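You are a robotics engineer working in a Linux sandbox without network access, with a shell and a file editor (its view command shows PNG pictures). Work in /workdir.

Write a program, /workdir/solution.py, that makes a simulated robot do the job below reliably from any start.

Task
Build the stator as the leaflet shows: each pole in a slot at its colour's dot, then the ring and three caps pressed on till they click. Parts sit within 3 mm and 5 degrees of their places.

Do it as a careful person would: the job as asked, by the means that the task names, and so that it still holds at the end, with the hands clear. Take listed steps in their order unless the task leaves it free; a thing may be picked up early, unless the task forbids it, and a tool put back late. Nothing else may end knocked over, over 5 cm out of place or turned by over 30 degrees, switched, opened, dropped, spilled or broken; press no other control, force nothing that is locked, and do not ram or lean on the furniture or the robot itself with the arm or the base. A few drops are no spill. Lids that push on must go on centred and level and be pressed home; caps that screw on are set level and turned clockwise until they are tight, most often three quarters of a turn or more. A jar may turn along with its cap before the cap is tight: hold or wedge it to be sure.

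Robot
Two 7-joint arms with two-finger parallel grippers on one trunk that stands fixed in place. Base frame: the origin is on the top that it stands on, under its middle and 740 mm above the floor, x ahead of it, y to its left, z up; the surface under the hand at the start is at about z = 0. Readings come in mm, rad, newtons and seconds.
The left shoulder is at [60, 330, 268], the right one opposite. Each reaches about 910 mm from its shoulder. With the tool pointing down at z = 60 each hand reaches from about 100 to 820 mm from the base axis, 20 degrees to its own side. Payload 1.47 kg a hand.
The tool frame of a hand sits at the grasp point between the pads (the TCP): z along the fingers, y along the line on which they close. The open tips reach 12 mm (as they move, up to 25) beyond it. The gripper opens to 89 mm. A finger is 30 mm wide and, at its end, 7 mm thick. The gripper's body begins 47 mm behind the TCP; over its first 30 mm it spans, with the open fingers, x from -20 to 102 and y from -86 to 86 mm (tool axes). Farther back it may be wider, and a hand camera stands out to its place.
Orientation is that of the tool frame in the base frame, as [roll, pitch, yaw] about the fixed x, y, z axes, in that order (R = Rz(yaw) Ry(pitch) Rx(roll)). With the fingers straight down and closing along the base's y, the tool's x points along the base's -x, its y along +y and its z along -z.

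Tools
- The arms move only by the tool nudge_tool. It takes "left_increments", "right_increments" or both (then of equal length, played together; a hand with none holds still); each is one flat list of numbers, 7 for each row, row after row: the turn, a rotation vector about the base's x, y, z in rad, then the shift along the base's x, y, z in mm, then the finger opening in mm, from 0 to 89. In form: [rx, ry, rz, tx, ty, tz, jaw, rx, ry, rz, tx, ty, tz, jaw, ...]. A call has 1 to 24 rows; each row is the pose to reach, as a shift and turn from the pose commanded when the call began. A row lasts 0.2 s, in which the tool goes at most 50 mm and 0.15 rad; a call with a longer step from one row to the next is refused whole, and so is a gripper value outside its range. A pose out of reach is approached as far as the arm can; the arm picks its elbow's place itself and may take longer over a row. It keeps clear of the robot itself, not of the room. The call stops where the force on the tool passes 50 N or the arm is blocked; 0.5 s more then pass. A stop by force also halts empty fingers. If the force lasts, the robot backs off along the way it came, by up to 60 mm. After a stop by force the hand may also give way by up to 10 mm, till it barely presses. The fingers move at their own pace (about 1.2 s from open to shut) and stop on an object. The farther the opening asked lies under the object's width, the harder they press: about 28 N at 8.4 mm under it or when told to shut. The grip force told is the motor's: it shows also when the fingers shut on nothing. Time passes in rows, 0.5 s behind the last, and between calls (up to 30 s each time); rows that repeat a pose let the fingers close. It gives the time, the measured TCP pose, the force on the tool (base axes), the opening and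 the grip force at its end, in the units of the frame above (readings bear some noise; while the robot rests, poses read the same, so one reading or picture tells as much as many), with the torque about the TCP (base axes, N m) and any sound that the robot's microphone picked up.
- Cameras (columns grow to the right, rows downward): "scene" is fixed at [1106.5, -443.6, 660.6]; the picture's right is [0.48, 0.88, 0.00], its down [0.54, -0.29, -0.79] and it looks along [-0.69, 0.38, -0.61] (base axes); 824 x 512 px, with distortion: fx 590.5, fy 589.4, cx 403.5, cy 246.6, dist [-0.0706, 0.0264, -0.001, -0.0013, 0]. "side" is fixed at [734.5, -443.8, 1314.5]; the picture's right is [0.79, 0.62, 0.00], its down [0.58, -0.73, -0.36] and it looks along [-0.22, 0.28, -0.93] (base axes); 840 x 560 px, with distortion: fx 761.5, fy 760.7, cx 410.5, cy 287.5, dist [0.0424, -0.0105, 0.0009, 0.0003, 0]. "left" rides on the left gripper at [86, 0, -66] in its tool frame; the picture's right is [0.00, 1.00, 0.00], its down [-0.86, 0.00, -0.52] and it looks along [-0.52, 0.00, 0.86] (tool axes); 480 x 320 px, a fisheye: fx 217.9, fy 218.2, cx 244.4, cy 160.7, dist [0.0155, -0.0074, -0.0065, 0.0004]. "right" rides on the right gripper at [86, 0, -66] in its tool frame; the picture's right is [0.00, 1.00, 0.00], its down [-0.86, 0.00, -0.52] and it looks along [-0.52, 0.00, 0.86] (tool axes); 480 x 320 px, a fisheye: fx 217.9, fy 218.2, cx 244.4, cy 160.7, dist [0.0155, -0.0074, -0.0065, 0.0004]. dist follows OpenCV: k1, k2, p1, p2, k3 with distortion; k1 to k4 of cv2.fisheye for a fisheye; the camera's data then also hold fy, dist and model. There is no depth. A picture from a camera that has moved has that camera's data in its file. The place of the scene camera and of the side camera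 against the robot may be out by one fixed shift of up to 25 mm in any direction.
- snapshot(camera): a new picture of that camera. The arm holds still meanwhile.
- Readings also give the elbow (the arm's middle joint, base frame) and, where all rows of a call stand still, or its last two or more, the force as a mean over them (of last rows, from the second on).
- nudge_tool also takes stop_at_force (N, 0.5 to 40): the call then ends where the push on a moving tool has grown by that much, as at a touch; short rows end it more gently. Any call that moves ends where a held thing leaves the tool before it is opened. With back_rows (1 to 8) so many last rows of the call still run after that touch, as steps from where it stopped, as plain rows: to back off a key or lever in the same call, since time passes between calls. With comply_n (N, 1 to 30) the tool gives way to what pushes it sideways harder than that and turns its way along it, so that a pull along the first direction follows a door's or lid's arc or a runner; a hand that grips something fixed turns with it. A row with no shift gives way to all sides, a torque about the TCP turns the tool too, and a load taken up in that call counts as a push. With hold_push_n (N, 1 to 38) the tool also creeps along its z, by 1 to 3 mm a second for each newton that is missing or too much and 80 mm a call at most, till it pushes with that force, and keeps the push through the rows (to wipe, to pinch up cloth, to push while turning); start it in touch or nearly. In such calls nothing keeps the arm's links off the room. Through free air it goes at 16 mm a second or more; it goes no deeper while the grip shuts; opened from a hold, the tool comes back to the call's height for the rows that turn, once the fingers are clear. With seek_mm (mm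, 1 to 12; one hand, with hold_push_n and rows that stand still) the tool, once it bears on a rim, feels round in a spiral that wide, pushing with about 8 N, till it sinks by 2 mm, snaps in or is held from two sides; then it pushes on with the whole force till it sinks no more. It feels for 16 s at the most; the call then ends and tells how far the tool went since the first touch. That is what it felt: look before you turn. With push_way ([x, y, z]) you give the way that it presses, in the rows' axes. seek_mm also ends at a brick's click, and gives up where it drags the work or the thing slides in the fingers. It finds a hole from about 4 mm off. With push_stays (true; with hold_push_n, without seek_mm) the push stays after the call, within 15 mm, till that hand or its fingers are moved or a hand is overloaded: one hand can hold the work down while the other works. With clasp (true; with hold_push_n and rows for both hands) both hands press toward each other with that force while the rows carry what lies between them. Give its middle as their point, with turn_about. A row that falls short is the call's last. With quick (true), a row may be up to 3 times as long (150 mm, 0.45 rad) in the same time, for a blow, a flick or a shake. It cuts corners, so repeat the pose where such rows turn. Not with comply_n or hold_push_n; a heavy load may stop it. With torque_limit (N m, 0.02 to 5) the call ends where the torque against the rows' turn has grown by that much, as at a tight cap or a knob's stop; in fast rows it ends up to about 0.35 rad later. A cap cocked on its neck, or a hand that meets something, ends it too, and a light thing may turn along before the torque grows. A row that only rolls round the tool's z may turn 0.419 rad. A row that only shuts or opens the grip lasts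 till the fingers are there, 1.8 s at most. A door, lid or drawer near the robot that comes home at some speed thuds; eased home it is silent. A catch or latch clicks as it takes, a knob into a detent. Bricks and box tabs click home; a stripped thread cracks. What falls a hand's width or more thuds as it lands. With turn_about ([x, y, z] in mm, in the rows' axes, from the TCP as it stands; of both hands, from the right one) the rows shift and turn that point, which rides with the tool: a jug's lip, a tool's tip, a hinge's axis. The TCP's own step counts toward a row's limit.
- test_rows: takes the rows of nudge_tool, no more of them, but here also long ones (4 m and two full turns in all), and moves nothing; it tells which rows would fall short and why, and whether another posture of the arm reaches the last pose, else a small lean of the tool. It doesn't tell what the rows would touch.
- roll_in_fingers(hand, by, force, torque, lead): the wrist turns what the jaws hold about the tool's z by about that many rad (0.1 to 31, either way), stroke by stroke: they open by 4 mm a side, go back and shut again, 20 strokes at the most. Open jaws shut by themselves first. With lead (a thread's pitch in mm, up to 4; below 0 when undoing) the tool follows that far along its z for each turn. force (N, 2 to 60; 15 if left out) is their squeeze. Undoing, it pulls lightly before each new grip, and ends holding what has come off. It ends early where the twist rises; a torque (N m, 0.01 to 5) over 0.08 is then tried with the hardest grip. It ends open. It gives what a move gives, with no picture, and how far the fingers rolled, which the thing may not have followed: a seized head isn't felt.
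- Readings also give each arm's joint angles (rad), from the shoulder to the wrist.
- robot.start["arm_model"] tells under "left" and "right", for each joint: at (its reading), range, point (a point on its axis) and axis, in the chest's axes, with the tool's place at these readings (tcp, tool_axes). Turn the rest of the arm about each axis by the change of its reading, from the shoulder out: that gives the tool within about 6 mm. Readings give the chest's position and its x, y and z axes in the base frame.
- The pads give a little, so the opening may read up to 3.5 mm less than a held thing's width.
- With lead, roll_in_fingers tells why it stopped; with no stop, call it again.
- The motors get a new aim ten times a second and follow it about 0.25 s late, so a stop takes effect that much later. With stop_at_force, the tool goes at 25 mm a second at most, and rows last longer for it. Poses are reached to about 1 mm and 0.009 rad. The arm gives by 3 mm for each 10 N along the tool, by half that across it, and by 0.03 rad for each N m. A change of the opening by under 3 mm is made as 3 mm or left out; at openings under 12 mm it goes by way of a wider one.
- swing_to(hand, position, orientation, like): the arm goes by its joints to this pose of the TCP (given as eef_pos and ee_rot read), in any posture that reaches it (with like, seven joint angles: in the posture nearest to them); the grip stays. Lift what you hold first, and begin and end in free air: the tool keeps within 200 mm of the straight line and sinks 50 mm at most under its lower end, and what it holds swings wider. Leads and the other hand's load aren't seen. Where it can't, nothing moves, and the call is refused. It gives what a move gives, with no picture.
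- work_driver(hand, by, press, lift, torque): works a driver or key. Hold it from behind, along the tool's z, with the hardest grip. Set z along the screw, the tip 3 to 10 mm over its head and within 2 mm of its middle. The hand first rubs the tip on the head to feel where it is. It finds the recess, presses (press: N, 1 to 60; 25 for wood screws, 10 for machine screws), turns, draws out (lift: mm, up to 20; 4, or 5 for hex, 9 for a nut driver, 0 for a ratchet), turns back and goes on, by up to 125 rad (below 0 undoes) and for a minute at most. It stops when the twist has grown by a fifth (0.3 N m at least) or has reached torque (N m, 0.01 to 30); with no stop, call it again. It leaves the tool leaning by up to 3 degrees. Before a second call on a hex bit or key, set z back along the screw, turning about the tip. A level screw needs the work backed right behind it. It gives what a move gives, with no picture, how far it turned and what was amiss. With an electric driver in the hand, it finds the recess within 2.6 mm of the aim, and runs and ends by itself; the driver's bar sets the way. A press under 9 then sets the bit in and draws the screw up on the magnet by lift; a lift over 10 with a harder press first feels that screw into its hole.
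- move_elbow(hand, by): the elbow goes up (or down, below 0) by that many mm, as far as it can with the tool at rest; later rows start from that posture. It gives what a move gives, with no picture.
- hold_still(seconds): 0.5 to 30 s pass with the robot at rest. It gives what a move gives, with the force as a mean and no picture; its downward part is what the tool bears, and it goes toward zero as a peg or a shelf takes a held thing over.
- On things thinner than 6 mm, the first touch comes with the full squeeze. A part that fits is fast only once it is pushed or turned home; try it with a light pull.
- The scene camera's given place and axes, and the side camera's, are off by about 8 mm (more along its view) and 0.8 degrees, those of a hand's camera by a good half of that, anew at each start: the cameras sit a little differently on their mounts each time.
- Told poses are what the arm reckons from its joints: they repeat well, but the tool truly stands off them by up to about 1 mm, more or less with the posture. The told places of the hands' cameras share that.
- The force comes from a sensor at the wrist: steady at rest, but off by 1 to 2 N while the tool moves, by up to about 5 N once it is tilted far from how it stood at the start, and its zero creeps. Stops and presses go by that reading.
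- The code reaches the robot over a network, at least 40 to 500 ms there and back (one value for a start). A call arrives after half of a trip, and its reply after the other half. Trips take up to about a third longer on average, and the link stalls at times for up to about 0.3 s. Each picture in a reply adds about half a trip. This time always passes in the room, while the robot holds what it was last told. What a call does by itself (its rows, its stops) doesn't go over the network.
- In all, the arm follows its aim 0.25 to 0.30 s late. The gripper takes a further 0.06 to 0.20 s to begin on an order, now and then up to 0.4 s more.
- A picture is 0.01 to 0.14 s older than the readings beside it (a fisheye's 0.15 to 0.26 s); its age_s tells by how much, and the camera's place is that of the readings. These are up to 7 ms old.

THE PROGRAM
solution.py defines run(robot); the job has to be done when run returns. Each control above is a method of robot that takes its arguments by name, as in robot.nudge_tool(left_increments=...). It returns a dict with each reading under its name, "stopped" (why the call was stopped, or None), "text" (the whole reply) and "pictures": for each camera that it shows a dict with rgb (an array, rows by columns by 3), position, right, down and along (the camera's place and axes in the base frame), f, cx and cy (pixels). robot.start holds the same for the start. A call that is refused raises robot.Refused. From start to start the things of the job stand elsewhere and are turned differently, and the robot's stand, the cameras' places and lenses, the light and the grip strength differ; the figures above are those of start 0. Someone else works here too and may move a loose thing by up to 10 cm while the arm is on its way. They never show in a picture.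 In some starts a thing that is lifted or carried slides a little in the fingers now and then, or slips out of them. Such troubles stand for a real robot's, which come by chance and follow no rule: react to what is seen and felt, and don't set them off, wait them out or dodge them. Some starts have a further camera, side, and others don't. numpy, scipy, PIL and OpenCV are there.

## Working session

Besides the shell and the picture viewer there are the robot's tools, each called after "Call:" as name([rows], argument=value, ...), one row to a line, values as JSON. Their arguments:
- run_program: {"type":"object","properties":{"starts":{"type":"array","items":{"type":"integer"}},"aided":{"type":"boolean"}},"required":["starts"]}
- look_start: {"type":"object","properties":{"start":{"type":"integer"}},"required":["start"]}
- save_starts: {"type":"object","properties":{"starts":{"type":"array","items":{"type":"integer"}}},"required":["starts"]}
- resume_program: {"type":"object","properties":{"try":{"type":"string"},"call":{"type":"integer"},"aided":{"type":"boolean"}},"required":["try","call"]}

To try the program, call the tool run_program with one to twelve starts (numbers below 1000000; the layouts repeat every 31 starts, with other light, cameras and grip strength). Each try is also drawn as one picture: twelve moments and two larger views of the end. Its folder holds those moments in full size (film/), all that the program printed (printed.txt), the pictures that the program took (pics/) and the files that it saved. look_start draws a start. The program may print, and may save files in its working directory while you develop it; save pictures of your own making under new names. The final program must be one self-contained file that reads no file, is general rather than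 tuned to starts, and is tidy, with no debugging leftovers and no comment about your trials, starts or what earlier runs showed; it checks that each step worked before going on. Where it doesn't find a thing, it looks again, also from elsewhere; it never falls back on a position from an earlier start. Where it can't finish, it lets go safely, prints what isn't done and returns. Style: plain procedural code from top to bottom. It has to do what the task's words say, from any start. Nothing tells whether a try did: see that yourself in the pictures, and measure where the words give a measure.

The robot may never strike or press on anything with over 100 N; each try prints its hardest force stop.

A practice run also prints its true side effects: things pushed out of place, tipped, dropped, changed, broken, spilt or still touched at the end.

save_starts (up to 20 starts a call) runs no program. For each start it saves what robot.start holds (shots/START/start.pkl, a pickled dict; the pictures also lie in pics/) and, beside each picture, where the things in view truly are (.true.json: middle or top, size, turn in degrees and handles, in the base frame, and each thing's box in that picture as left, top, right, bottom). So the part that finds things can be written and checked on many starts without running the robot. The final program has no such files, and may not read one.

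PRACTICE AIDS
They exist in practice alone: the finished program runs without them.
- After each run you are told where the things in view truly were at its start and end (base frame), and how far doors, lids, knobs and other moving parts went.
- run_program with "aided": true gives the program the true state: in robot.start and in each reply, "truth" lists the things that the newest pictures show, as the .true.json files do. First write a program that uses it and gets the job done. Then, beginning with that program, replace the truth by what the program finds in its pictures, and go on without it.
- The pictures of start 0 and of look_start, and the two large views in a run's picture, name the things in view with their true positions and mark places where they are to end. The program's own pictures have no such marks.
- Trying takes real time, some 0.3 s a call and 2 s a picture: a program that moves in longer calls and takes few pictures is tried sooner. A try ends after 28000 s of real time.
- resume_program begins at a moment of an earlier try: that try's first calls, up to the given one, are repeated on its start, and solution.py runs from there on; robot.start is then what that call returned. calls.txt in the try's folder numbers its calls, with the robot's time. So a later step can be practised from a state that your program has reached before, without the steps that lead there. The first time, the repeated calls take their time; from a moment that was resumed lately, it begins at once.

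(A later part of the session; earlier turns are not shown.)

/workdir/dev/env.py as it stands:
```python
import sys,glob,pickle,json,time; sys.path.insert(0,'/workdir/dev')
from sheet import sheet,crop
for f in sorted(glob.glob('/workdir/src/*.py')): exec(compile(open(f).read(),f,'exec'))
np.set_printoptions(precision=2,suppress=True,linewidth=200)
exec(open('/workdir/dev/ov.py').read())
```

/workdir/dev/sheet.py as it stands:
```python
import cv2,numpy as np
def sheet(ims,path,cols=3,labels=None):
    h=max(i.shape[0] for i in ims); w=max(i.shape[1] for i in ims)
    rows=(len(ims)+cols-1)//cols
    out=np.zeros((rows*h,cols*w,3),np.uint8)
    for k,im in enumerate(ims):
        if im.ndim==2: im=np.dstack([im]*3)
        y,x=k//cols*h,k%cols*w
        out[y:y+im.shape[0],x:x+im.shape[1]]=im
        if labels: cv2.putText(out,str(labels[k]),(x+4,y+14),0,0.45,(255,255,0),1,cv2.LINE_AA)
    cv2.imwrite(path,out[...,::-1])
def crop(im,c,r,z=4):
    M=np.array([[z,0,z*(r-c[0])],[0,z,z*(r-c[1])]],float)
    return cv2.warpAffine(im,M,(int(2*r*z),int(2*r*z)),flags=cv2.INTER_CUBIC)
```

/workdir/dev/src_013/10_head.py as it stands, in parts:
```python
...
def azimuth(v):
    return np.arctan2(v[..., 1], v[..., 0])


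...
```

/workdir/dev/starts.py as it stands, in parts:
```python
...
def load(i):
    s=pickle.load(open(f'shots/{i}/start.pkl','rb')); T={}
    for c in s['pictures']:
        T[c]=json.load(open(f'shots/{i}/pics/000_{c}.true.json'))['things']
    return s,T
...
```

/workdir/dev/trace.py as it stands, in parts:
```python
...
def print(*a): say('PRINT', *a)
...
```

Call:
run_program(starts=[5,15,20,26,1,3,8,13,18,22,24,29], aided=true)

```text
start 5: the program ran to its end; ended at 598 s after 304 calls; force stops 0; side effects: none; picture: runs/018_start5/film.png
truly, at the start (base frame, mm): stator carrier middle [281.0, 307.0, 32.0], turned -88.0 degrees; red stator pole middle [146.0, 428.0, 19.0], turned -160.0 degrees; yellow stator pole middle [344.0, 91.0, 19.0], turned 132.0 degrees; blue stator pole middle [333.0, 510.0, 19.0], turned -28.0 degrees; red stator pole middle [455.0, 295.0, 19.0], turned -173.0 degrees; yellow stator pole middle [490.0, 382.0, 19.0], turned 61.0 degrees; blue stator pole middle [290.0, 160.0, 19.0], turned 67.0 degrees; red stator pole middle [196.0, 504.0, 19.0], turned 133.0 degrees; yellow stator pole middle [406.0, 423.0, 19.0], turned -177.0 degrees; blue stator pole middle [385.0, 178.0, 19.0], turned -28.0 degrees; connection ring middle [460.0, 549.0, 14.0], turned 132.0 degrees; masking cap middle [247.0, 72.0, 9.0], turned 17.0 degrees; masking cap middle [420.0, -79.0, 9.0], turned 81.0 degrees; masking cap middle [436.0, 116.0, 9.0], turned -63.0 degrees
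truly, at the end (base frame, mm): stator carrier middle [281.0, 307.0, 32.0], turned -88.0 degrees; red stator pole middle [300.0, 345.0, 31.0], turned 62.0 degrees; yellow stator pole middle [344.0, 91.0, 19.0], turned 132.0 degrees; blue stator pole middle [333.0, 510.0, 19.0], turned -28.0 degrees; red stator pole middle [303.0, 272.0, 31.0], turned -57.0 degrees; yellow stator pole middle [490.0, 382.0, 19.0], turned 61.0 degrees; blue stator pole middle [290.0, 160.0, 19.0], turned 67.0 degrees; red stator pole middle [390.0, 889.0, 18.0], turned -127.0 degrees; yellow stator pole middle [406.0, 423.0, 19.0], turned -177.0 degrees; blue stator pole middle [385.0, 178.0, 19.0], turned -28.0 degrees; connection ring middle [460.0, 549.0, 14.0], turned 132.0 degrees; masking cap middle [247.0, 72.0, 9.0], turned 17.0 degrees; masking cap middle [420.0, -79.0, 9.0], turned 81.0 degrees; masking cap middle [436.0, 116.0, 9.0], turned -63.0 degrees; stator leaflet middle [643.0, 398.0, 133.0], turned -90.0 degrees
calls 304 pics 81 cpu 238 21 prints; d pole, yellow pole, yellow pole, yellow pole, blue pole, blue pole, blue pole, ring, cap, cap, cap.

start 15: the program ran to its end; ended at 1185 s after 528 calls; force stops 0; side effects: none; picture: runs/018_start15/film.png
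truly, at the start (base frame, mm): stator carrier middle [284.0, 317.0, 32.0], turned 93.0 degrees; red stator pole middle [138.0, 410.0, 19.0], turned -5.0 degrees; yellow stator pole middle [241.0, 122.0, 19.0], turned -27.0 degrees; blue stator pole middle [225.0, 500.0, 19.0], turned -11.0 degrees; red stator pole middle [463.0, 234.0, 19.0], turned -4.0 degrees; yellow stator pole middle [447.0, 443.0, 19.0], turned 17.0 degrees; blue stator pole middle [224.0, 180.0, 19.0], turned 90.0 degrees; red stator pole middle [237.0, 560.0, 19.0], turned -108.0 degrees; yellow stator pole middle [374.0, 432.0, 19.0], turned 15.0 degrees; blue stator pole middle [343.0, 200.0, 19.0], turned -21.0 degrees; connection ring middle [382.0, 538.0, 14.0], turned 26.0 degrees; masking cap middle [322.0, 110.0, 9.0], turned -67.0 degrees; masking cap middle [357.0, -84.0, 9.0], turned -119.0 degrees; masking cap middle [424.0, 37.0, 9.0], turned 130.0 degrees; stator leaflet middle [621.0, 221.0, 133.0], turned -90.0 degrees; blue stator bench bin middle [705.0, -120.0, 50.0], turned -88.0 degrees
truly, at the end (base frame, mm): stator carrier middle [270.0, 315.0, 32.0], turned 94.0 degrees; red stator pole middle [252.0, 278.0, 31.0], turned -116.0 degrees; yellow stator pole middle [281.0, 274.0, 31.0], turned -75.0 degrees; blue stator pole middle [276.0, 357.0, 31.0], turned 82.0 degrees; red stator pole middle [313.0, 318.0, 31.0], turned 3.0 degrees; yellow stator pole middle [231.0, 328.0, 31.0], turned 163.0 degrees; blue stator pole middle [232.0, 299.0, 31.0], turned -156.0 degrees; red stator pole middle [248.0, 350.0, 31.0], turned 122.0 degrees; yellow stator pole middle [300.0, 344.0, 31.0], turned 44.0 degrees; blue stator pole middle [304.0, 291.0, 31.0], turned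 -34.0 degrees; connection ring middle [270.0, 315.0, 57.0], turned 94.0 degrees; masking cap middle [280.0, 300.0, 70.0], turned 156.0 degrees; masking cap middle [251.0, 314.0, 70.0], turned -158.0 degrees; masking cap middle [278.0, 332.0, 70.0], turned -68.0 degrees; stator leaflet middle [621.0, 221.0, 133.0], turned -90.0 degrees
calls 528 pics 93 cpu 127 1 prints;  526 PRINT The stator is built.

start 20: the program ran to its end; ended at 1110 s after 626 calls; force stops 0; side effects: none; picture: runs/018_start20/film.png
truly, at the start (base frame, mm): stator carrier middle [245.0, 255.0, 32.0], turned -94.0 degrees; red stator pole middle [212.0, 434.0, 19.0], turned 137.0 degrees; yellow stator pole middle [382.0, 141.0, 19.0], turned -149.0 degrees; blue stator pole middle [291.0, 468.0, 19.0], turned -177.0 degrees; red stator pole middle [304.0, 62.0, 19.0], turned 138.0 degrees; yellow stator pole middle [411.0, 351.0, 19.0], turned 157.0 degrees; blue stator pole middle [101.0, 224.0, 19.0], turned -39.0 degrees; red stator pole middle [168.0, 496.0, 19.0], turned -94.0 degrees; yellow stator pole middle [389.0, 276.0, 19.0], turned -28.0 degrees; blue stator pole middle [430.0, 46.0, 19.0], turned -120.0 degrees; connection ring middle [367.0, 449.0, 14.0], turned -89.0 degrees; masking cap middle [313.0, 119.0, 9.0], turned -72.0 degrees; masking cap middle [352.0, -44.0, 9.0], turned -78.0 degrees; masking cap middle [357.0, 69.0, 9.0], turned -61.0 degrees; blue stator bench bin middle [655.0, -170.0, 50.0], turned -88.0 degrees; stator leaflet middle [588.0, 321.0, 133.0], turned -97.0 degrees
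truly, at the end (base frame, mm): stator carrier middle [242.0, 253.0, 32.0], turned -94.0 degrees; red stator pole middle [261.0, 215.0, 31.0], turned -63.0 degrees; yellow stator pole middle [208.0, 229.0, 31.0], turned -143.0 degrees; blue stator pole middle [282.0, 265.0, 31.0], turned 16.0 degrees; red stator pole middle [265.0, 288.0, 31.0], turned 56.0 degrees; yellow stator pole middle [237.0, 296.0, 31.0], turned 96.0 degrees; blue stator pole middle [232.0, 213.0, 31.0], turned -103.0 degrees; red stator pole middle [199.0, 256.0, 31.0], turned 176.0 degrees; yellow stator pole middle [280.0, 237.0, 31.0], turned -25.0 degrees; blue stator pole middle [212.0, 283.0, 31.0], turned 135.0 degrees; connection ring middle [242.0, 253.0, 57.0], turned -96.0 degrees; masking cap middle [231.0, 238.0, 70.0], turned -110.0 degrees; masking cap middle [234.0, 271.0, 70.0], turned -101.0 degrees; masking cap middle [261.0, 252.0, 70.0], turned -16.0 degrees; stator leaflet middle [588.0, 321.0, 133.0], turned -97.0 degrees
calls 626 pics 105 cpu 182 6 prints;  624 PRINT The stator is built.

start 26: the program ran to its end; ended at 1007 s after 551 calls; force stops 0; side effects: none; picture: runs/018_start26/film.png
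truly, at the start (base frame, mm): stator carrier middle [266.0, 94.0, 32.0], turned 85.0 degrees; red stator pole middle [175.0, 247.0, 19.0], turned 161.0 degrees; yellow stator pole middle [115.0, -112.0, 19.0], turned 163.0 degrees; blue stator pole middle [190.0, 346.0, 19.0], turned 111.0 degrees; red stator pole middle [136.0, 61.0, 19.0], turned 147.0 degrees; yellow stator pole middle [391.0, 140.0, 19.0], turned -152.0 degrees; blue stator pole middle [173.0, -25.0, 19.0], turned -80.0 degrees; red stator pole middle [326.0, 429.0, 19.0], turned -43.0 degrees; yellow stator pole middle [142.0, 166.0, 19.0], turned -165.0 degrees; blue stator pole middle [232.0, -102.0, 19.0], turned -162.0 degrees; connection ring middle [331.0, 266.0, 14.0], turned -107.0 degrees; masking cap middle [197.0, -172.0, 9.0], turned 98.0 degrees; masking cap middle [220.0, -293.0, 9.0], turned -29.0 degrees; masking cap middle [378.0, -30.0, 9.0], turned -120.0 degrees; stator leaflet middle [563.0, 132.0, 133.0], turned -83.0 degrees; blue stator bench bin middle [605.0, -320.0, 50.0], turned -88.0 degrees
truly, at the end (base frame, mm): stator carrier middle [259.0, 101.0, 32.0], turned 86.0 degrees; red stator pole middle [236.0, 67.0, 31.0], turned -124.0 degrees; yellow stator pole middle [292.0, 126.0, 31.0], turned 36.0 degrees; blue stator pole middle [269.0, 141.0, 31.0], turned 76.0 degrees; red stator pole middle [241.0, 139.0, 31.0], turned 115.0 degrees; yellow stator pole middle [221.0, 118.0, 31.0], turned 157.0 degrees; blue stator pole middle [289.0, 72.0, 31.0], turned -45.0 degrees; red stator pole middle [301.0, 98.0, 31.0], turned -5.0 degrees; yellow stator pole middle [263.0, 59.0, 31.0], turned -84.0 degrees; blue stator pole middle [219.0, 90.0, 31.0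], turned -165.0 degrees; connection ring middle [259.0, 101.0, 57.0], turned 85.0 degrees; masking cap middle [270.0, 117.0, 70.0], turned 142.0 degrees; masking cap middle [267.0, 84.0, 70.0], turned -146.0 degrees; masking cap middle [240.0, 103.0, 70.0], turned -172.0 degrees; yellow stator bench bin middle [605.0, -485.0, 50.0], turned -93.0 degrees; blue stator bench bin middle [605.0, -320.0, 50.0], turned -88.0 degrees
calls 551 pics 100 cpu 157 2 prints;  550 PRINT The stator is built.

start 1: the program ran to its end; ended at 1355 s after 666 calls; force stops 0; side effects: none; picture: runs/018_start1/film.png
truly, at the start (base frame, mm): stator carrier middle [546.0, -11.0, 32.0], turned -84.0 degrees; red stator pole middle [373.0, -154.0, 19.0], turned 117.0 degrees; yellow stator pole middle [747.0, -131.0, 19.0], turned -166.0 degrees; blue stator pole middle [254.0, -56.0, 19.0], turned 105.0 degrees; red stator pole middle [541.0, -147.0, 19.0], turned 34.0 degrees; yellow stator pole middle [492.0, 115.0, 19.0], turned -121.0 degrees; blue stator pole middle [675.0, -111.0, 19.0], turned -176.0 degrees; red stator pole middle [160.0, -109.0, 19.0], turned -91.0 degrees; yellow stator pole middle [416.0, 10.0, 19.0], turned -123.0 degrees; blue stator pole middle [683.0, 17.0, 19.0], turned -118.0 degrees; connection ring middle [302.0, 147.0, 14.0], turned 65.0 degrees; masking cap middle [756.0, -6.0, 9.0], turned 61.0 degrees; masking cap middle [852.0, 49.0, 9.0], turned -80.0 degrees; masking cap middle [800.0, 121.0, 9.0], turned 19.0 degrees; stator leaflet middle [583.0, 295.0, 133.0], turned -8.0 degrees
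truly, at the end (base frame, mm): stator carrier middle [530.0, -2.0, 32.0], turned -84.0 degrees; red stator pole middle [489.0, -7.0, 31.0], turned -174.0 degrees; yellow stator pole middle [571.0, -12.0, 31.0], turned -14.0 degrees; blue stator pole middle [568.0, 16.0, 31.0], turned 24.0 degrees; red stator pole middle [548.0, 36.0, 31.0], turned 64.0 degrees; yellow stator pole middle [519.0, 38.0, 31.0], turned 106.0 degrees; blue stator pole middle [496.0, 21.0, 31.0], turned 146.0 degrees; red stator pole middle [556.0, -37.0, 31.0], turned -53.0 degrees; yellow stator pole middle [501.0, -33.0, 31.0], turned -134.0 degrees; blue stator pole middle [528.0, -44.0, 31.0], turned -93.0 degrees; connection ring middle [530.0, -2.0, 57.0], turned -83.0 degrees; masking cap middle [519.0, 13.0, 70.0], turned -152.0 degrees; masking cap middle [523.0, -20.0, 70.0], turned -108.0 degrees; masking cap middle [549.0, 0.0, 70.0], turned 63.0 degrees; stator leaflet middle [583.0, 295.0, 133.0], turned -8.0 degrees
calls 666 pics 113 cpu 374 3 prints;  665 PRINT The stator is built.

start 3: the program ran to its end; ended at 2038 s after 793 calls; force stops 0; side effects: none; picture: runs/018_start3/film.png
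truly, at the start (base frame, mm): stator carrier middle [366.0, 205.0, 32.0], turned 64.0 degrees; red stator pole middle [171.0, 430.0, 19.0], turned -16.0 degrees; yellow stator pole middle [152.0, 88.0, 19.0], turned 25.0 degrees; blue stator pole middle [261.0, 358.0, 19.0], turned -118.0 degrees; red stator pole middle [228.0, 259.0, 19.0], turned 81.0 degrees; yellow stator pole middle [353.0, 444.0, 19.0], turned -109.0 degrees; blue stator pole middle [117.0, 229.0, 19.0], turned -46.0 degrees; red stator pole middle [408.0, 634.0, 19.0], turned -87.0 degrees; yellow stator pole middle [372.0, 351.0, 19.0], turned -77.0 degrees; blue stator pole middle [304.0, 56.0, 19.0], turned 172.0 degrees; connection ring middle [487.0, 539.0, 14.0], turned -91.0 degrees; masking cap middle [255.0, -45.0, 9.0], turned -58.0 degrees; masking cap middle [332.0, -118.0, 9.0], turned 46.0 degrees; masking cap middle [378.0, 38.0, 9.0], turned 23.0 degrees; stator leaflet middle [626.0, 223.0, 133.0], turned -83.0 degrees; blue stator bench bin middle [655.0, -170.0, 50.0], turned -88.0 degrees
truly, at the end (base frame, mm): stator carrier middle [366.0, 205.0, 32.0], turned 65.0 degrees; red stator pole middle [363.0, 246.0, 31.0], turned 94.0 degrees; yellow stator pole middle [406.0, 215.0, 31.0], turned 14.0 degrees; blue stator pole middle [383.0, 167.0, 31.0], turned -65.0 degrees; red stator pole middle [332.0, 181.0, 31.0], turned -144.0 degrees; yellow stator pole middle [337.0, 235.0, 31.0], turned 134.0 degrees; blue stator pole middle [117.0, 229.0, 19.0], turned -46.0 degrees; red stator pole middle [404.0, 187.0, 31.0], turned -24.0 degrees; yellow stator pole middle [353.0, 165.0, 31.0], turned -110.0 degrees; blue stator pole middle [325.0, 210.0, 31.0],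 turned 174.0 degrees; connection ring middle [487.0, 539.0, 14.0], turned -91.0 degrees; masking cap middle [255.0, -45.0, 9.0], turned -58.0 degrees; masking cap middle [332.0, -118.0, 9.0], turned 46.0 degrees; masking cap middle [378.0, 38.0, 9.0], turned 23.0 degrees; blue stator bench bin middle [655.0, -170.0, 50.0], turned -88.0 degrees; yellow stator bench bin middle [655.0, -335.0, 50.0], turned -93.0 degrees
calls 793 pics 146 cpu 878 23 prints;  792 PRINT Not done, as no attempt with the blue pole worked: blue pole, ring, cap, cap, cap.

start 8: the program ran to its end; ended at 397 s after 195 calls; force stops 0; side effects: none; picture: runs/018_start8/film.png
truly, at the start (base frame, mm): stator carrier middle [454.0, 45.0, 32.0], turned 120.0 degrees; red stator pole middle [395.0, -206.0, 19.0], turned -151.0 degrees; yellow stator pole middle [693.0, -118.0, 19.0], turned 41.0 degrees; blue stator pole middle [214.0, -22.0, 19.0], turned -56.0 degrees; red stator pole middle [609.0, 14.0, 19.0], turned -75.0 degrees; yellow stator pole middle [286.0, 142.0, 19.0], turned 69.0 degrees; blue stator pole middle [509.0, -101.0, 19.0], turned -29.0 degrees; red stator pole middle [98.0, -6.0, 19.0], turned -180.0 degrees; yellow stator pole middle [299.0, 77.0, 19.0], turned 6.0 degrees; blue stator pole middle [603.0, 122.0, 19.0], turned -91.0 degrees; connection ring middle [150.0, 134.0, 14.0], turned -160.0 degrees; masking cap middle [674.0, 34.0, 9.0], turned -121.0 degrees; masking cap middle [809.0, 95.0, 9.0], turned 74.0 degrees; masking cap middle [734.0, -7.0, 9.0], turned -8.0 degrees; stator leaflet middle [472.0, 321.0, 133.0], turned -7.0 degrees
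truly, at the end (base frame, mm): stator carrier middle [454.0, 45.0, 32.0], turned 120.0 degrees; red stator pole middle [419.0, 66.0, 31.0], turned 149.0 degrees; yellow stator pole middle [693.0, -118.0, 19.0], turned 41.0 degrees; blue stator pole middle [214.0, -22.0, 19.0], turned -56.0 degrees; red stator pole middle [455.0, 3.0, 31.0], turned -90.0 degrees; yellow stator pole middle [286.0, 142.0, 19.0], turned 69.0 degrees; blue stator pole middle [509.0, -101.0, 19.0], turned -29.0 degrees; red stator pole middle [98.0, -6.0, 19.0], turned -180.0 degrees; yellow stator pole middle [299.0, 77.0, 19.0], turned 6.0 degrees; blue stator pole middle [603.0, 122.0, 19.0], turned -91.0 degrees; connection ring middle [150.0, 134.0, 14.0], turned -160.0 degrees; masking cap middle [674.0, 34.0, 9.0], turned -121.0 degrees; masking cap middle [809.0, 95.0, 9.0], turned 74.0 degrees; masking cap middle [734.0, -7.0, 9.0], turned -8.0 degrees; stator leaflet middle [472.0, 321.0, 133.0], turned -7.0 degrees
calls 195 pics 56 cpu 133 21 prints; d pole, yellow pole, yellow pole, yellow pole, blue pole, blue pole, blue pole, ring, cap, cap, cap.

start 13: the program ran to its end; ended at 1639 s after 778 calls; force stops 0; side effects: pressed on stator bench with the arm or base; picture: runs/018_start13/film.png
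truly, at the start (base frame, mm): stator carrier middle [459.0, -39.0, 32.0], turned -6.0 degrees; red stator pole middle [322.0, 59.0, 19.0], turned -167.0 degrees; yellow stator pole middle [679.0, -3.0, 19.0], turned -63.0 degrees; blue stator pole middle [257.0, -40.0, 19.0], turned -78.0 degrees; red stator pole middle [617.0, 6.0, 19.0], turned -108.0 degrees; yellow stator pole middle [303.0, 148.0, 19.0], turned -170.0 degrees; blue stator pole middle [655.0, -87.0, 19.0], turned -69.0 degrees; red stator pole middle [101.0, 49.0, 19.0], turned -149.0 degrees; yellow stator pole middle [322.0, -111.0, 19.0], turned 87.0 degrees; blue stator pole middle [641.0, 112.0, 19.0], turned 54.0 degrees; connection ring middle [225.0, 79.0, 14.0], turned -34.0 degrees; masking cap middle [754.0, -116.0, 9.0], turned 23.0 degrees; masking cap middle [754.0, 95.0, 9.0], turned -55.0 degrees; masking cap middle [729.0, 227.0, 9.0], turned 60.0 degrees; stator leaflet middle [437.0, 328.0, 133.0], turned -13.0 degrees
truly, at the end (base frame, mm): stator carrier middle [457.0, -40.0, 32.0], turned -6.0 degrees; red stator pole middle [422.0, -16.0, 31.0], turned 145.0 degrees; yellow stator pole middle [481.0, -74.0, 31.0], turned -55.0 degrees; blue stator pole middle [427.0, -69.0, 31.0], turned -136.0 degrees; red stator pole middle [453.0, -81.0, 31.0], turned -94.0 degrees; yellow stator pole middle [476.0, -2.0, 31.0], turned 63.0 degrees; blue stator pole middle [498.0, -51.0, 31.0], turned -13.0 degrees; red stator pole middle [496.0, -23.0, 31.0], turned 24.0 degrees; yellow stator pole middle [415.0, -43.0, 31.0], turned -175.0 degrees; blue stator pole middle [447.0, 0.0, 31.0], turned 104.0 degrees; connection ring middle [457.0, -40.0, 57.0], turned 0.0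 degrees; masking cap middle [440.0, -50.0, 70.0], turned 58.0 degrees; masking cap middle [473.0, -50.0, 70.0], turned -125.0 degrees; masking cap middle [457.0, -21.0, 70.0], turned 13.0 degrees; stator leaflet middle [436.0, 327.0, 133.0], turned -14.0 degrees
calls 778 pics 120 cpu 519 9 prints; 0.4 330.1 340.3] [-0.4, 1.2, -0.1] 0.0 1639.4  ['hardest press of base, trunk or arm so far: 219 N']

start 18: the program ran to its end; ended at 1303 s after 702 calls; force stops 0; side effects: none; picture: runs/018_start18/film.png
truly, at the start (base frame, mm): stator carrier middle [372.0, -172.0, 32.0], turned -130.0 degrees; red stator pole middle [214.0, -309.0, 19.0], turned 10.0 degrees; yellow stator pole middle [572.0, -234.0, 19.0], turned -99.0 degrees; blue stator pole middle [204.0, -186.0, 19.0], turned 39.0 degrees; red stator pole middle [521.0, -288.0, 19.0], turned -151.0 degrees; yellow stator pole middle [385.0, 20.0, 19.0], turned -94.0 degrees; blue stator pole middle [369.0, -359.0, 19.0], turned -31.0 degrees; red stator pole middle [226.0, -18.0, 19.0], turned -71.0 degrees; yellow stator pole middle [201.0, -103.0, 19.0], turned 47.0 degrees; blue stator pole middle [632.0, -266.0, 19.0], turned 24.0 degrees; connection ring middle [421.0, 91.0, 14.0], turned -133.0 degrees; masking cap middle [608.0, -360.0, 9.0], turned 88.0 degrees; masking cap middle [720.0, -442.0, 9.0], turned 26.0 degrees; masking cap middle [703.0, -376.0, 9.0], turned 104.0 degrees; stator leaflet middle [669.0, -44.0, 133.0], turned -42.0 degrees
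truly, at the end (base frame, mm): stator carrier middle [355.0, -182.0, 32.0], turned -129.0 degrees; red stator pole middle [324.0, -155.0, 31.0], turned 139.0 degrees; yellow stator pole middle [377.0, -217.0, 31.0], turned -58.0 degrees; blue stator pole middle [396.0, -196.0, 31.0], turned -19.0 degrees; red stator pole middle [349.0, -223.0, 31.0], turned -99.0 degrees; yellow stator pole middle [314.0, -182.0, 31.0], turned -180.0 degrees; blue stator pole middle [348.0, -141.0, 31.0], turned 99.0 degrees; red stator pole middle [395.0, -166.0, 31.0], turned 21.0 degrees; yellow stator pole middle [376.0, -145.0, 31.0], turned 60.0 degrees; blue stator pole middle [324.0, -209.0, 31.0], turned -139.0 degrees; connection ring middle [355.0, -181.0, 57.0], turned -132.0 degrees; masking cap middle [359.0, -163.0, 70.0], turned 112.0 degrees; masking cap middle [337.0, -187.0, 70.0], turned 101.0 degrees; masking cap middle [369.0, -194.0, 70.0], turned -33.0 degrees; stator leaflet middle [669.0, -44.0, 133.0], turned -42.0 degrees
calls 702 pics 119 cpu 228 6 prints;  701 PRINT The stator is built.

start 22: the program ran to its end; ended at 1376 s after 718 calls; force stops 0; side effects: none; picture: runs/018_start22/film.png
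truly, at the start (base frame, mm): stator carrier middle [313.0, 266.0, 32.0], turned -89.0 degrees; red stator pole middle [191.0, 435.0, 19.0], turned -79.0 degrees; yellow stator pole middle [435.0, 163.0, 19.0], turned 117.0 degrees; blue stator pole middle [348.0, 511.0, 19.0], turned 157.0 degrees; red stator pole middle [428.0, 228.0, 19.0], turned 9.0 degrees; yellow stator pole middle [418.0, 426.0, 19.0], turned -6.0 degrees; blue stator pole middle [211.0, 137.0, 19.0], turned 115.0 degrees; red stator pole middle [269.0, 651.0, 19.0], turned 54.0 degrees; yellow stator pole middle [431.0, 318.0, 19.0], turned 16.0 degrees; blue stator pole middle [415.0, 31.0, 19.0], turned 153.0 degrees; connection ring middle [429.0, 534.0, 14.0], turned -42.0 degrees; masking cap middle [259.0, 36.0, 9.0], turned 14.0 degrees; masking cap middle [466.0, -97.0, 9.0], turned -18.0 degrees; masking cap middle [328.0, 61.0, 9.0], turned 118.0 degrees; stator leaflet middle [632.0, 241.0, 133.0], turned -88.0 degrees
truly, at the end (base frame, mm): stator carrier middle [302.0, 269.0, 32.0], turned -90.0 degrees; red stator pole middle [323.0, 305.0, 31.0], turned 59.0 degrees; yellow stator pole middle [271.0, 243.0, 31.0], turned -139.0 degrees; blue stator pole middle [270.0, 296.0, 31.0], turned 140.0 degrees; red stator pole middle [324.0, 233.0, 31.0], turned -60.0 degrees; yellow stator pole middle [295.0, 310.0, 31.0], turned 99.0 degrees; blue stator pole middle [342.0, 283.0, 31.0], turned 19.0 degrees; red stator pole middle [261.0, 269.0, 31.0], turned -180.0 degrees; yellow stator pole middle [342.0, 255.0, 31.0], turned -20.0 degrees; blue stator pole middle [296.0, 228.0, 31.0], turned -99.0 degrees; connection ring middle [302.0, 270.0, 57.0], turned -89.0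 degrees; masking cap middle [293.0, 253.0, 70.0], turned 121.0 degrees; masking cap middle [292.0, 286.0, 70.0], turned 140.0 degrees; masking cap middle [321.0, 270.0, 70.0], turned -100.0 degrees
calls 718 pics 135 cpu 269 5 prints;  716 PRINT The stator is built.

start 24: the program ran to its end; ended at 1011 s after 539 calls; force stops 0; side effects: none; picture: runs/018_start24/film.png
truly, at the start (base frame, mm): stator carrier middle [326.0, 237.0, 32.0], turned 123.0 degrees; red stator pole middle [213.0, 407.0, 19.0], turned -123.0 degrees; yellow stator pole middle [265.0, 63.0, 19.0], turned -89.0 degrees; blue stator pole middle [281.0, 494.0, 19.0], turned -4.0 degrees; red stator pole middle [336.0, 89.0, 19.0], turned 9.0 degrees; yellow stator pole middle [377.0, 452.0, 19.0], turned 28.0 degrees; blue stator pole middle [112.0, 130.0, 19.0], turned 60.0 degrees; red stator pole middle [182.0, 494.0, 19.0], turned 175.0 degrees; yellow stator pole middle [287.0, 380.0, 19.0], turned 163.0 degrees; blue stator pole middle [503.0, 105.0, 19.0], turned -111.0 degrees; connection ring middle [374.0, 536.0, 14.0], turned 54.0 degrees; masking cap middle [366.0, -33.0, 9.0], turned -44.0 degrees; masking cap middle [251.0, -32.0, 9.0], turned 163.0 degrees; masking cap middle [307.0, -16.0, 9.0], turned -170.0 degrees; stator leaflet middle [563.0, 363.0, 133.0], turned -92.0 degrees; blue stator bench bin middle [655.0, -170.0, 50.0], turned -88.0 degrees
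truly, at the end (base frame, mm): stator carrier middle [322.0, 238.0, 32.0], turned 123.0 degrees; red stator pole middle [325.0, 197.0, 31.0], turned -86.0 degrees; yellow stator pole middle [351.0, 208.0, 31.0], turned -46.0 degrees; blue stator pole middle [297.0, 205.0, 31.0], turned -126.0 degrees; red stator pole middle [357.0, 261.0, 31.0], turned 32.0 degrees; yellow stator pole middle [334.0, 279.0, 31.0], turned 73.0 degrees; blue stator pole middle [305.0, 278.0, 31.0], turned 112.0 degrees; red stator pole middle [285.0, 257.0, 31.0], turned 152.0 degrees; yellow stator pole middle [281.0, 229.0, 31.0], turned -167.0 degrees; blue stator pole middle [364.0, 233.0, 31.0], turned -7.0 degrees; connection ring middle [321.0, 238.0, 57.0], turned 127.0 degrees; masking cap middle [339.0, 231.0, 70.0], turned -71.0 degrees; masking cap middle [319.0, 257.0, 70.0], turned -156.0 degrees; masking cap middle [306.0, 227.0, 70.0], turned -139.0 degrees; stator leaflet middle [563.0, 363.0, 133.0], turned -92.0 degrees; yellow stator bench bin middle [655.0, -335.0, 50.0], turned -93.0 degrees
calls 539 pics 94 cpu 101 1 prints;  538 PRINT The stator is built.

start 29: the program ran to its end; ended at 1967 s after 837 calls; force stops 0; side effects: none; picture: runs/018_start29/film.png
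truly, at the start (base frame, mm): stator carrier middle [236.0, 177.0, 32.0], turned 99.0 degrees; red stator pole middle [247.0, 345.0, 19.0], turned 170.0 degrees; yellow stator pole middle [464.0, 87.0, 19.0], turned -156.0 degrees; blue stator pole middle [236.0, 440.0, 19.0], turned -179.0 degrees; red stator pole middle [383.0, 68.0, 19.0], turned -12.0 degrees; yellow stator pole middle [387.0, 297.0, 19.0], turned -174.0 degrees; blue stator pole middle [227.0, -7.0, 19.0], turned -88.0 degrees; red stator pole middle [183.0, 378.0, 19.0], turned -13.0 degrees; yellow stator pole middle [336.0, 370.0, 19.0], turned 164.0 degrees; blue stator pole middle [488.0, 3.0, 19.0], turned -22.0 degrees; connection ring middle [427.0, 493.0, 14.0], turned 28.0 degrees; masking cap middle [412.0, -11.0, 9.0], turned -164.0 degrees; masking cap middle [346.0, -84.0, 9.0], turned -29.0 degrees; masking cap middle [328.0, -119.0, 9.0], turned -77.0 degrees; stator leaflet middle [615.0, 273.0, 133.0], turned -90.0 degrees; blue stator bench bin middle [705.0, -220.0, 50.0], turned -88.0 degrees
truly, at the end (base frame, mm): stator carrier middle [235.0, 179.0, 32.0], turned 100.0 degrees; red stator pole middle [221.0, 140.0, 31.0], turned -110.0 degrees; yellow stator pole middle [249.0, 140.0, 31.0], turned -70.0 degrees; blue stator pole middle [236.0, 220.0, 31.0], turned 89.0 degrees; red stator pole middle [277.0, 186.0, 31.0], turned 10.0 degrees; yellow stator pole middle [194.0, 187.0, 31.0], turned 169.0 degrees; blue stator pole middle [271.0, 158.0, 31.0], turned -30.0 degrees; red stator pole middle [209.0, 211.0, 31.0], turned 129.0 degrees; yellow stator pole middle [262.0, 210.0, 31.0], turned 49.0 degrees; blue stator pole middle [199.0, 159.0, 31.0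], turned -151.0 degrees; connection ring middle [235.0, 178.0, 57.0], turned 107.0 degrees; masking cap middle [217.0, 173.0, 70.0], turned 163.0 degrees; masking cap middle [249.0, 165.0, 70.0], turned 47.0 degrees; masking cap middle [239.0, 197.0, 70.0], turned -144.0 degrees; stator leaflet middle [615.0, 273.0, 133.0], turned -90.0 degrees
calls 837 pics 142 cpu 398 6 prints;  836 PRINT The stator is built.
```

```bash
cd /workdir; for s in 5 3 8 13; do echo "=== $s"; grep -E "PRINT|REFUSED|Error|Trace|hardest|stray|pinch" runs/018_start$s/trace.txt | cut -c1-200 | awk '{k=$0; sub(/^ *[0-9]+/,"",k); if (k!=p) print; p=k}' | head -14; done
```

```text
=== 5
 172 PRINT red pole: stopped (left hand): the held thing left the tool; the commanded pose is now the measured one; trying again.
 190 PRINT red pole: no hand can take the part where it lies; trying again.
 304 PRINT Not done, as no attempt with the red pole worked: red pole, yellow pole, yellow pole, yellow pole, blue pole, blue pole, blue pole, ring, cap, cap, cap.
=== 3
 125 PRINT red pole: the left arm falls short of the pose; trying again.
 183 PRINT red pole: stopped in row 2 (left hand): the held thing left the tool; the commanded pose is now the measured one; trying again.
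 204 find_stray -> red [452.8 221.1  79. ] votes 0.13 views 4 red [498, 159, 13]y171t90
 477 PRINT blue pole: the left arm falls short of the pose; trying again.
 494 PRINT blue pole: the right arm falls short of the pose; trying again.
 527 PRINT blue pole: the left arm falls short of the pose; trying again.
 627 PRINT blue pole: the right arm falls short of the pose; trying again.
 646 PRINT blue pole: the left arm falls short of the pose; trying again.
 792 PRINT Not done, as no attempt with the blue pole worked: blue pole, ring, cap, cap, cap.
=== 8
 138 PRINT red pole: no hand can take the part where it lies; trying again.
 195 PRINT Not done, as no attempt with the red pole worked: red pole, yellow pole, yellow pole, yellow pole, blue pole, blue pole, blue pole, ring, cap, cap, cap.
=== 13
 150 PRINT red pole: the part is no longer where it was; trying again.
 168 PRINT red pole: stopped in row 7 (right hand): the held thing left the tool; the commanded pose is now the measured one; trying again.
 190 REFUSED swing_to it found no way there; nothing moved [0.84, 0.33, 0.91, 1.96, -0.09, 1.18, 0.78] {'left': [-0.43, -0.36, 0.35, 2.06, 0.12, 1.42, -0.12], 'right': [0.51, 0.01, 0.94, 2.08, -0.05, 
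 192 REFUSED swing_to it found no way there; nothing moved [0.84, 0.33, 0.91, 1.96, -0.09, 1.18, 0.78] {'left': [-0.43, -0.36, 0.35, 2.05, 0.12, 1.43, -0.12], 'right': [0.68, 0.17, 0.92, 2.01, -0.07, 
 193 REFUSED swing_to it found no way there; nothing moved [0.76, 0.25, 0.91, 1.99, -0.08, 1.25, 0.83] {'left': [-0.43, -0.36, 0.35, 2.05, 0.12, 1.43, -0.12], 'right': [0.68, 0.17, 0.92, 2.01, -0.07, 
 194 REFUSED swing_to it found no way there; nothing moved [0.72, 0.21, 0.92, 2.0, -0.07, 1.28, 0.85] {'left': [-0.43, -0.36, 0.35, 2.05, 0.12, 1.43, -0.12], 'right': [0.68, 0.17, 0.92, 2.01, -0.07, 1
 194 PRINT red pole: the right arm cannot swing there (it found no way there; nothing moved); trying again.
 210 PRINT red pole: there is no free way for the right arm; trying again.
 216 REFUSED swing_to it found no way there; nothing moved [0.39, 0.99, 1.67, 2.09, -1.01, 1.37, 0.43] {'left': [0.16, -0.64, 0.07, 2.28, 0.04, 1.5, -0.04], 'right': [0.1, 0.57, 1.43, 2.16, -0.86, 1.3
 229 PRINT red pole: there is no free way for the right arm; trying again.
 270    . swing {} [ 10.4  87.5 385.1] [-0.3, 0.9, -0.6] 88.9 582.1  the arm was blocked (upp ['the left upper arm leant on something, up to 259 N', 'hardest press of base, trunk or arm so far: 219 N'
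 270 PRINT red pole: stopped (left hand): the arm was blocked (upper arm on something outside); the commanded pose is now the measured one; trying again.
 271    . hold_ {} [ 389.2 -519.   340.3] [-0.6, -0.4, -0.2] 63.1 583.3  ['the left upper arm leant on something, up to 17 N', 'hardest press of base, trunk or arm so far: 219 N']
 272    . swing {} [ 29.3  62.1 205.4] [0.1, 1.8, -0.6] 88.9 586.7  ['the left upper arm leant on something, up to 14 N', 'hardest press of base, trunk or arm so far: 219 N']
```

```bash
cd /workdir; cat > dev/calls.py <<'E'
exec(open('dev/env.py').read())
run,a,b=sys.argv[1],int(sys.argv[2]),int(sys.argv[3])
np.set_printoptions(precision=1)
for n,name,k,aim,r in pickle.load(open(f'runs/{run}/calls.pkl','rb')):
    if a<=n<=b:
        h=k.get('hand') or ('left' if 'left_increments' in k else 'right')
        if name=='hold_still': continue
        R=Rotation.from_euler('xyz',r[h+'_ee_rot']).as_matrix()
        print(n,name[:5],h[0],{x[:4]:y for x,y in k.items() if x in('stop_at_force','hold_push_n','comply_n','seek_mm')},np.array(r[h+'_eef_pos']),'yaw%.1f'%np.degrees(azimuth(R[:,0])),'tilt',np.degrees(R[:2,2]),r[h+'_contact_force'],r[h+'_torque'][2],r[h+'_width'],(r['stopped'] or '')[20:45],r.get('heard') or '', np.round(r[h+'_joint angles'],2).tolist() if len(sys.argv)>4 else '')
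E
for s in 29 1; do grep -E "install -> ==== (blue|ring|cap)" runs/018_start$s/trace.txt | tail -5 | cut -c1-60; done; n=$(grep "==== ring" runs/018_start29/trace.txt | awk '{print $1}'); python dev/calls.py 018_start29 $((n-10)) $n;  n=$(grep "==== ring" runs/018_start1/trace.txt | awk '{print $1}'); python dev/calls.py 018_start1 $((n-8)) $n; n=$(grep "==== cap" runs/018_start1/trace.txt | awk '{print $1}' | tail -1); python dev/calls.py 018_start1 $((n-13)) $n
```

```text
 712 install -> ==== blue 2 clock 1699.8
 739 install -> ==== ring 0 clock 1759.0
 772 install -> ==== cap 1 clock 1831.0
 803 install -> ==== cap 2 clock 1897.0
 836 install -> ==== cap 0 clock 1964.2
 374 install -> ==== blue 1 clock 675.0
 494 install -> ==== ring 0 clock 971.0
 547 install -> ==== cap 2 clock 1091.9
 608 install -> ==== cap 0 clock 1224.3
 665 install -> ==== cap 1 clock 1352.9
729 swing l {} [236.7 178.  159.9] yaw98.9 tilt [ 0.  -0.2] [-0.2, 0.8, -0.6] 0.02 51.6   
732 nudge l {'stop': 8} [236.1 178.2 106.4] yaw98.9 tilt [ 0.1 -0.2] [-0.5, 0.8, -0.6] 0.02 51.6   
734 nudge l {'stop': 8} [235.8 178.2 100.2] yaw98.9 tilt [ 0.1 -0.2] [-0.5, 0.7, -0.7] 0.02 51.6   
735 nudge l {'stop': 4} [236.3 177.5  76.3] yaw98.9 tilt [ 0.1 -0.2] [-0.6, 0.8, 0.0] 0.01 51.6 eft hand): the force on t  
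736 nudge l {'hold': 28, 'comp': 2} [236.8 176.6  72.5] yaw98.5 tilt [0. 0.] [-1.0, 2.3, 27.6] 0.05 51.6   
737 nudge l {'hold': 2, 'comp': 2} [234.8 178.   72.7] yaw98.2 tilt [ 0.1 -0.5] [-0.4, -0.1, 0.2] -0.02 51.1   
738 nudge l {} [234.9 177.9  71.6] yaw98.2 tilt [-0.  -0.5] [-0.5, 0.6, -0.1] 0.01 70.4  snap 
739 nudge l {} [234.2 178.3 159.2] yaw98.2 tilt [ 0.1 -0.5] [-0.6, 0.7, -0.1] 0.01 70.4   
486 nudge r {'hold': 28, 'comp': 2} [534.2  -0.1  72.2] yaw141.7 tilt [-0. -0.] [0.0, 0.1, 25.8] -0.03 52.1  snap 
487 nudge r {'hold': 2, 'comp': 2} [532.8  -1.   73.2] yaw141.6 tilt [-0.8 -0.5] [2.9, 1.2, 1.2] -0.01 52.1  pop 
488 nudge r {} [531.1  -2.   71.7] yaw141.6 tilt [-1. -1.] [0.1, -0.2, 0.7] -0.01 69.5   
489 nudge r {} [531.1  -1.9  76. ] yaw141.6 tilt [-1. -1.] [0.1, -0.5, 0.2] -0.01 69.5   
490 nudge r {} [531.8  -0.6  76.8] yaw141.7 tilt [-1.2 -0.6] [1.5, 2.0, 1.7] -0.01 52.1   
491 nudge r {'hold': 34, 'comp': 2} [532.1  -1.   72.3] yaw141.7 tilt [ 0.1 -0.1] [1.2, 0.7, 32.2] 0.02 52.1  snap 
492 nudge r {'hold': 2, 'comp': 2} [529.9  -2.6  72. ] yaw141.7 tilt [-0.2  0. ] [1.8, -0.2, 1.4] 0.0 52.1   
493 nudge r {} [529.5  -2.7  71.7] yaw141.7 tilt [-0.2  0. ] [0.0, -0.7, 0.3] -0.02 69.5   
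494 nudge r {} [530.1  -2.8 160. ] yaw141.7 tilt [-0.2  0.1] [0.1, -0.2, 0.1] -0.01 69.5   
654 nudge r {'stop': 8} [549.1  -0.3 111. ] yaw6.2 tilt [ 0.  -0.1] [-0.1, -0.4, 0.3] 0.0 12.7   
656 nudge r {'stop': 8} [549.5  -0.  104.5] yaw6.2 tilt [ 0.  -0.1] [-0.1, -0.4, 0.1] 0.0 12.7   
657 nudge r {'stop': 4} [549.6  -0.   92.6] yaw6.2 tilt [ 0.  -0.1] [-0.1, -0.5, 0.8] -0.01 12.7 ght hand): the force on t  
658 nudge r {'hold': 18, 'comp': 2} [549.1  -0.1  91.2] yaw6.2 tilt [0.6 0.3] [-2.2, -2.1, 19.1] 0.01 12.7  snap 
659 nudge r {'hold': 2, 'comp': 2} [548.9  -0.3  91.3] yaw6.2 tilt [1.  0.7] [2.4, 1.0, 1.7] -0.01 12.7   
660 nudge r {} [547.8  -0.9  90.3] yaw6.2 tilt [0.5 0.9] [-0.1, -0.3, 0.0] -0.01 22.0   
661 nudge r {} [548.4  -1.4 117.4] yaw6.2 tilt [0.5 0.9] [-0.1, -0.7, 0.4] -0.01 22.0   
662 nudge r {} [548.4  -1.4 117.3] yaw6.2 tilt [0.5 0.9] [0.0, -0.6, 0.2] -0.01 0.0   
663 nudge r {'stop': 6} [549.1   0.5 117.2] yaw6.2 tilt [0.5 0.9] [-0.1, -0.7, -0.1] -0.02 0.0   
664 nudge r {'stop': 6} [549.4   0.2 103.4] yaw6.2 tilt [0.4 0.9] [-0.5, -1.1, 1.3] 0.0 0.0 ight hand): the force on   
665 nudge r {} [549.4   0.2 160. ] yaw6.2 tilt [0.5 0.9] [-0.2, -0.3, 0.4] -0.02 0.0   
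```

```bash
cd /workdir; ls; wc -l src/*.py; ls runs | tail -30
```

```text
dev
pics
runs
shots
solution.py
src
start0
view
   68 src/10_head.py
   58 src/20_camera.py
   75 src/25_parts.py
   48 src/30_arm.py
   76 src/40_room.py
  300 src/50_motion.py
  220 src/60_vision.py
  162 src/70_carrier.py
  280 src/80_handling.py
   91 src/85_strays.py
  223 src/90_job.py
 1601 total
010_start12
011_start12
012_start0
012_start2
012_start20
012_start5
013_start0
013_start11
013_start15
013_start2
013_start20
013_start26
013_start5
013_start7
014_start0
015_start0
016_start0
017_start15
018_start1
018_start13
018_start15
018_start18
018_start20
018_start22
018_start24
018_start26
018_start29
018_start3
018_start5
018_start8
```

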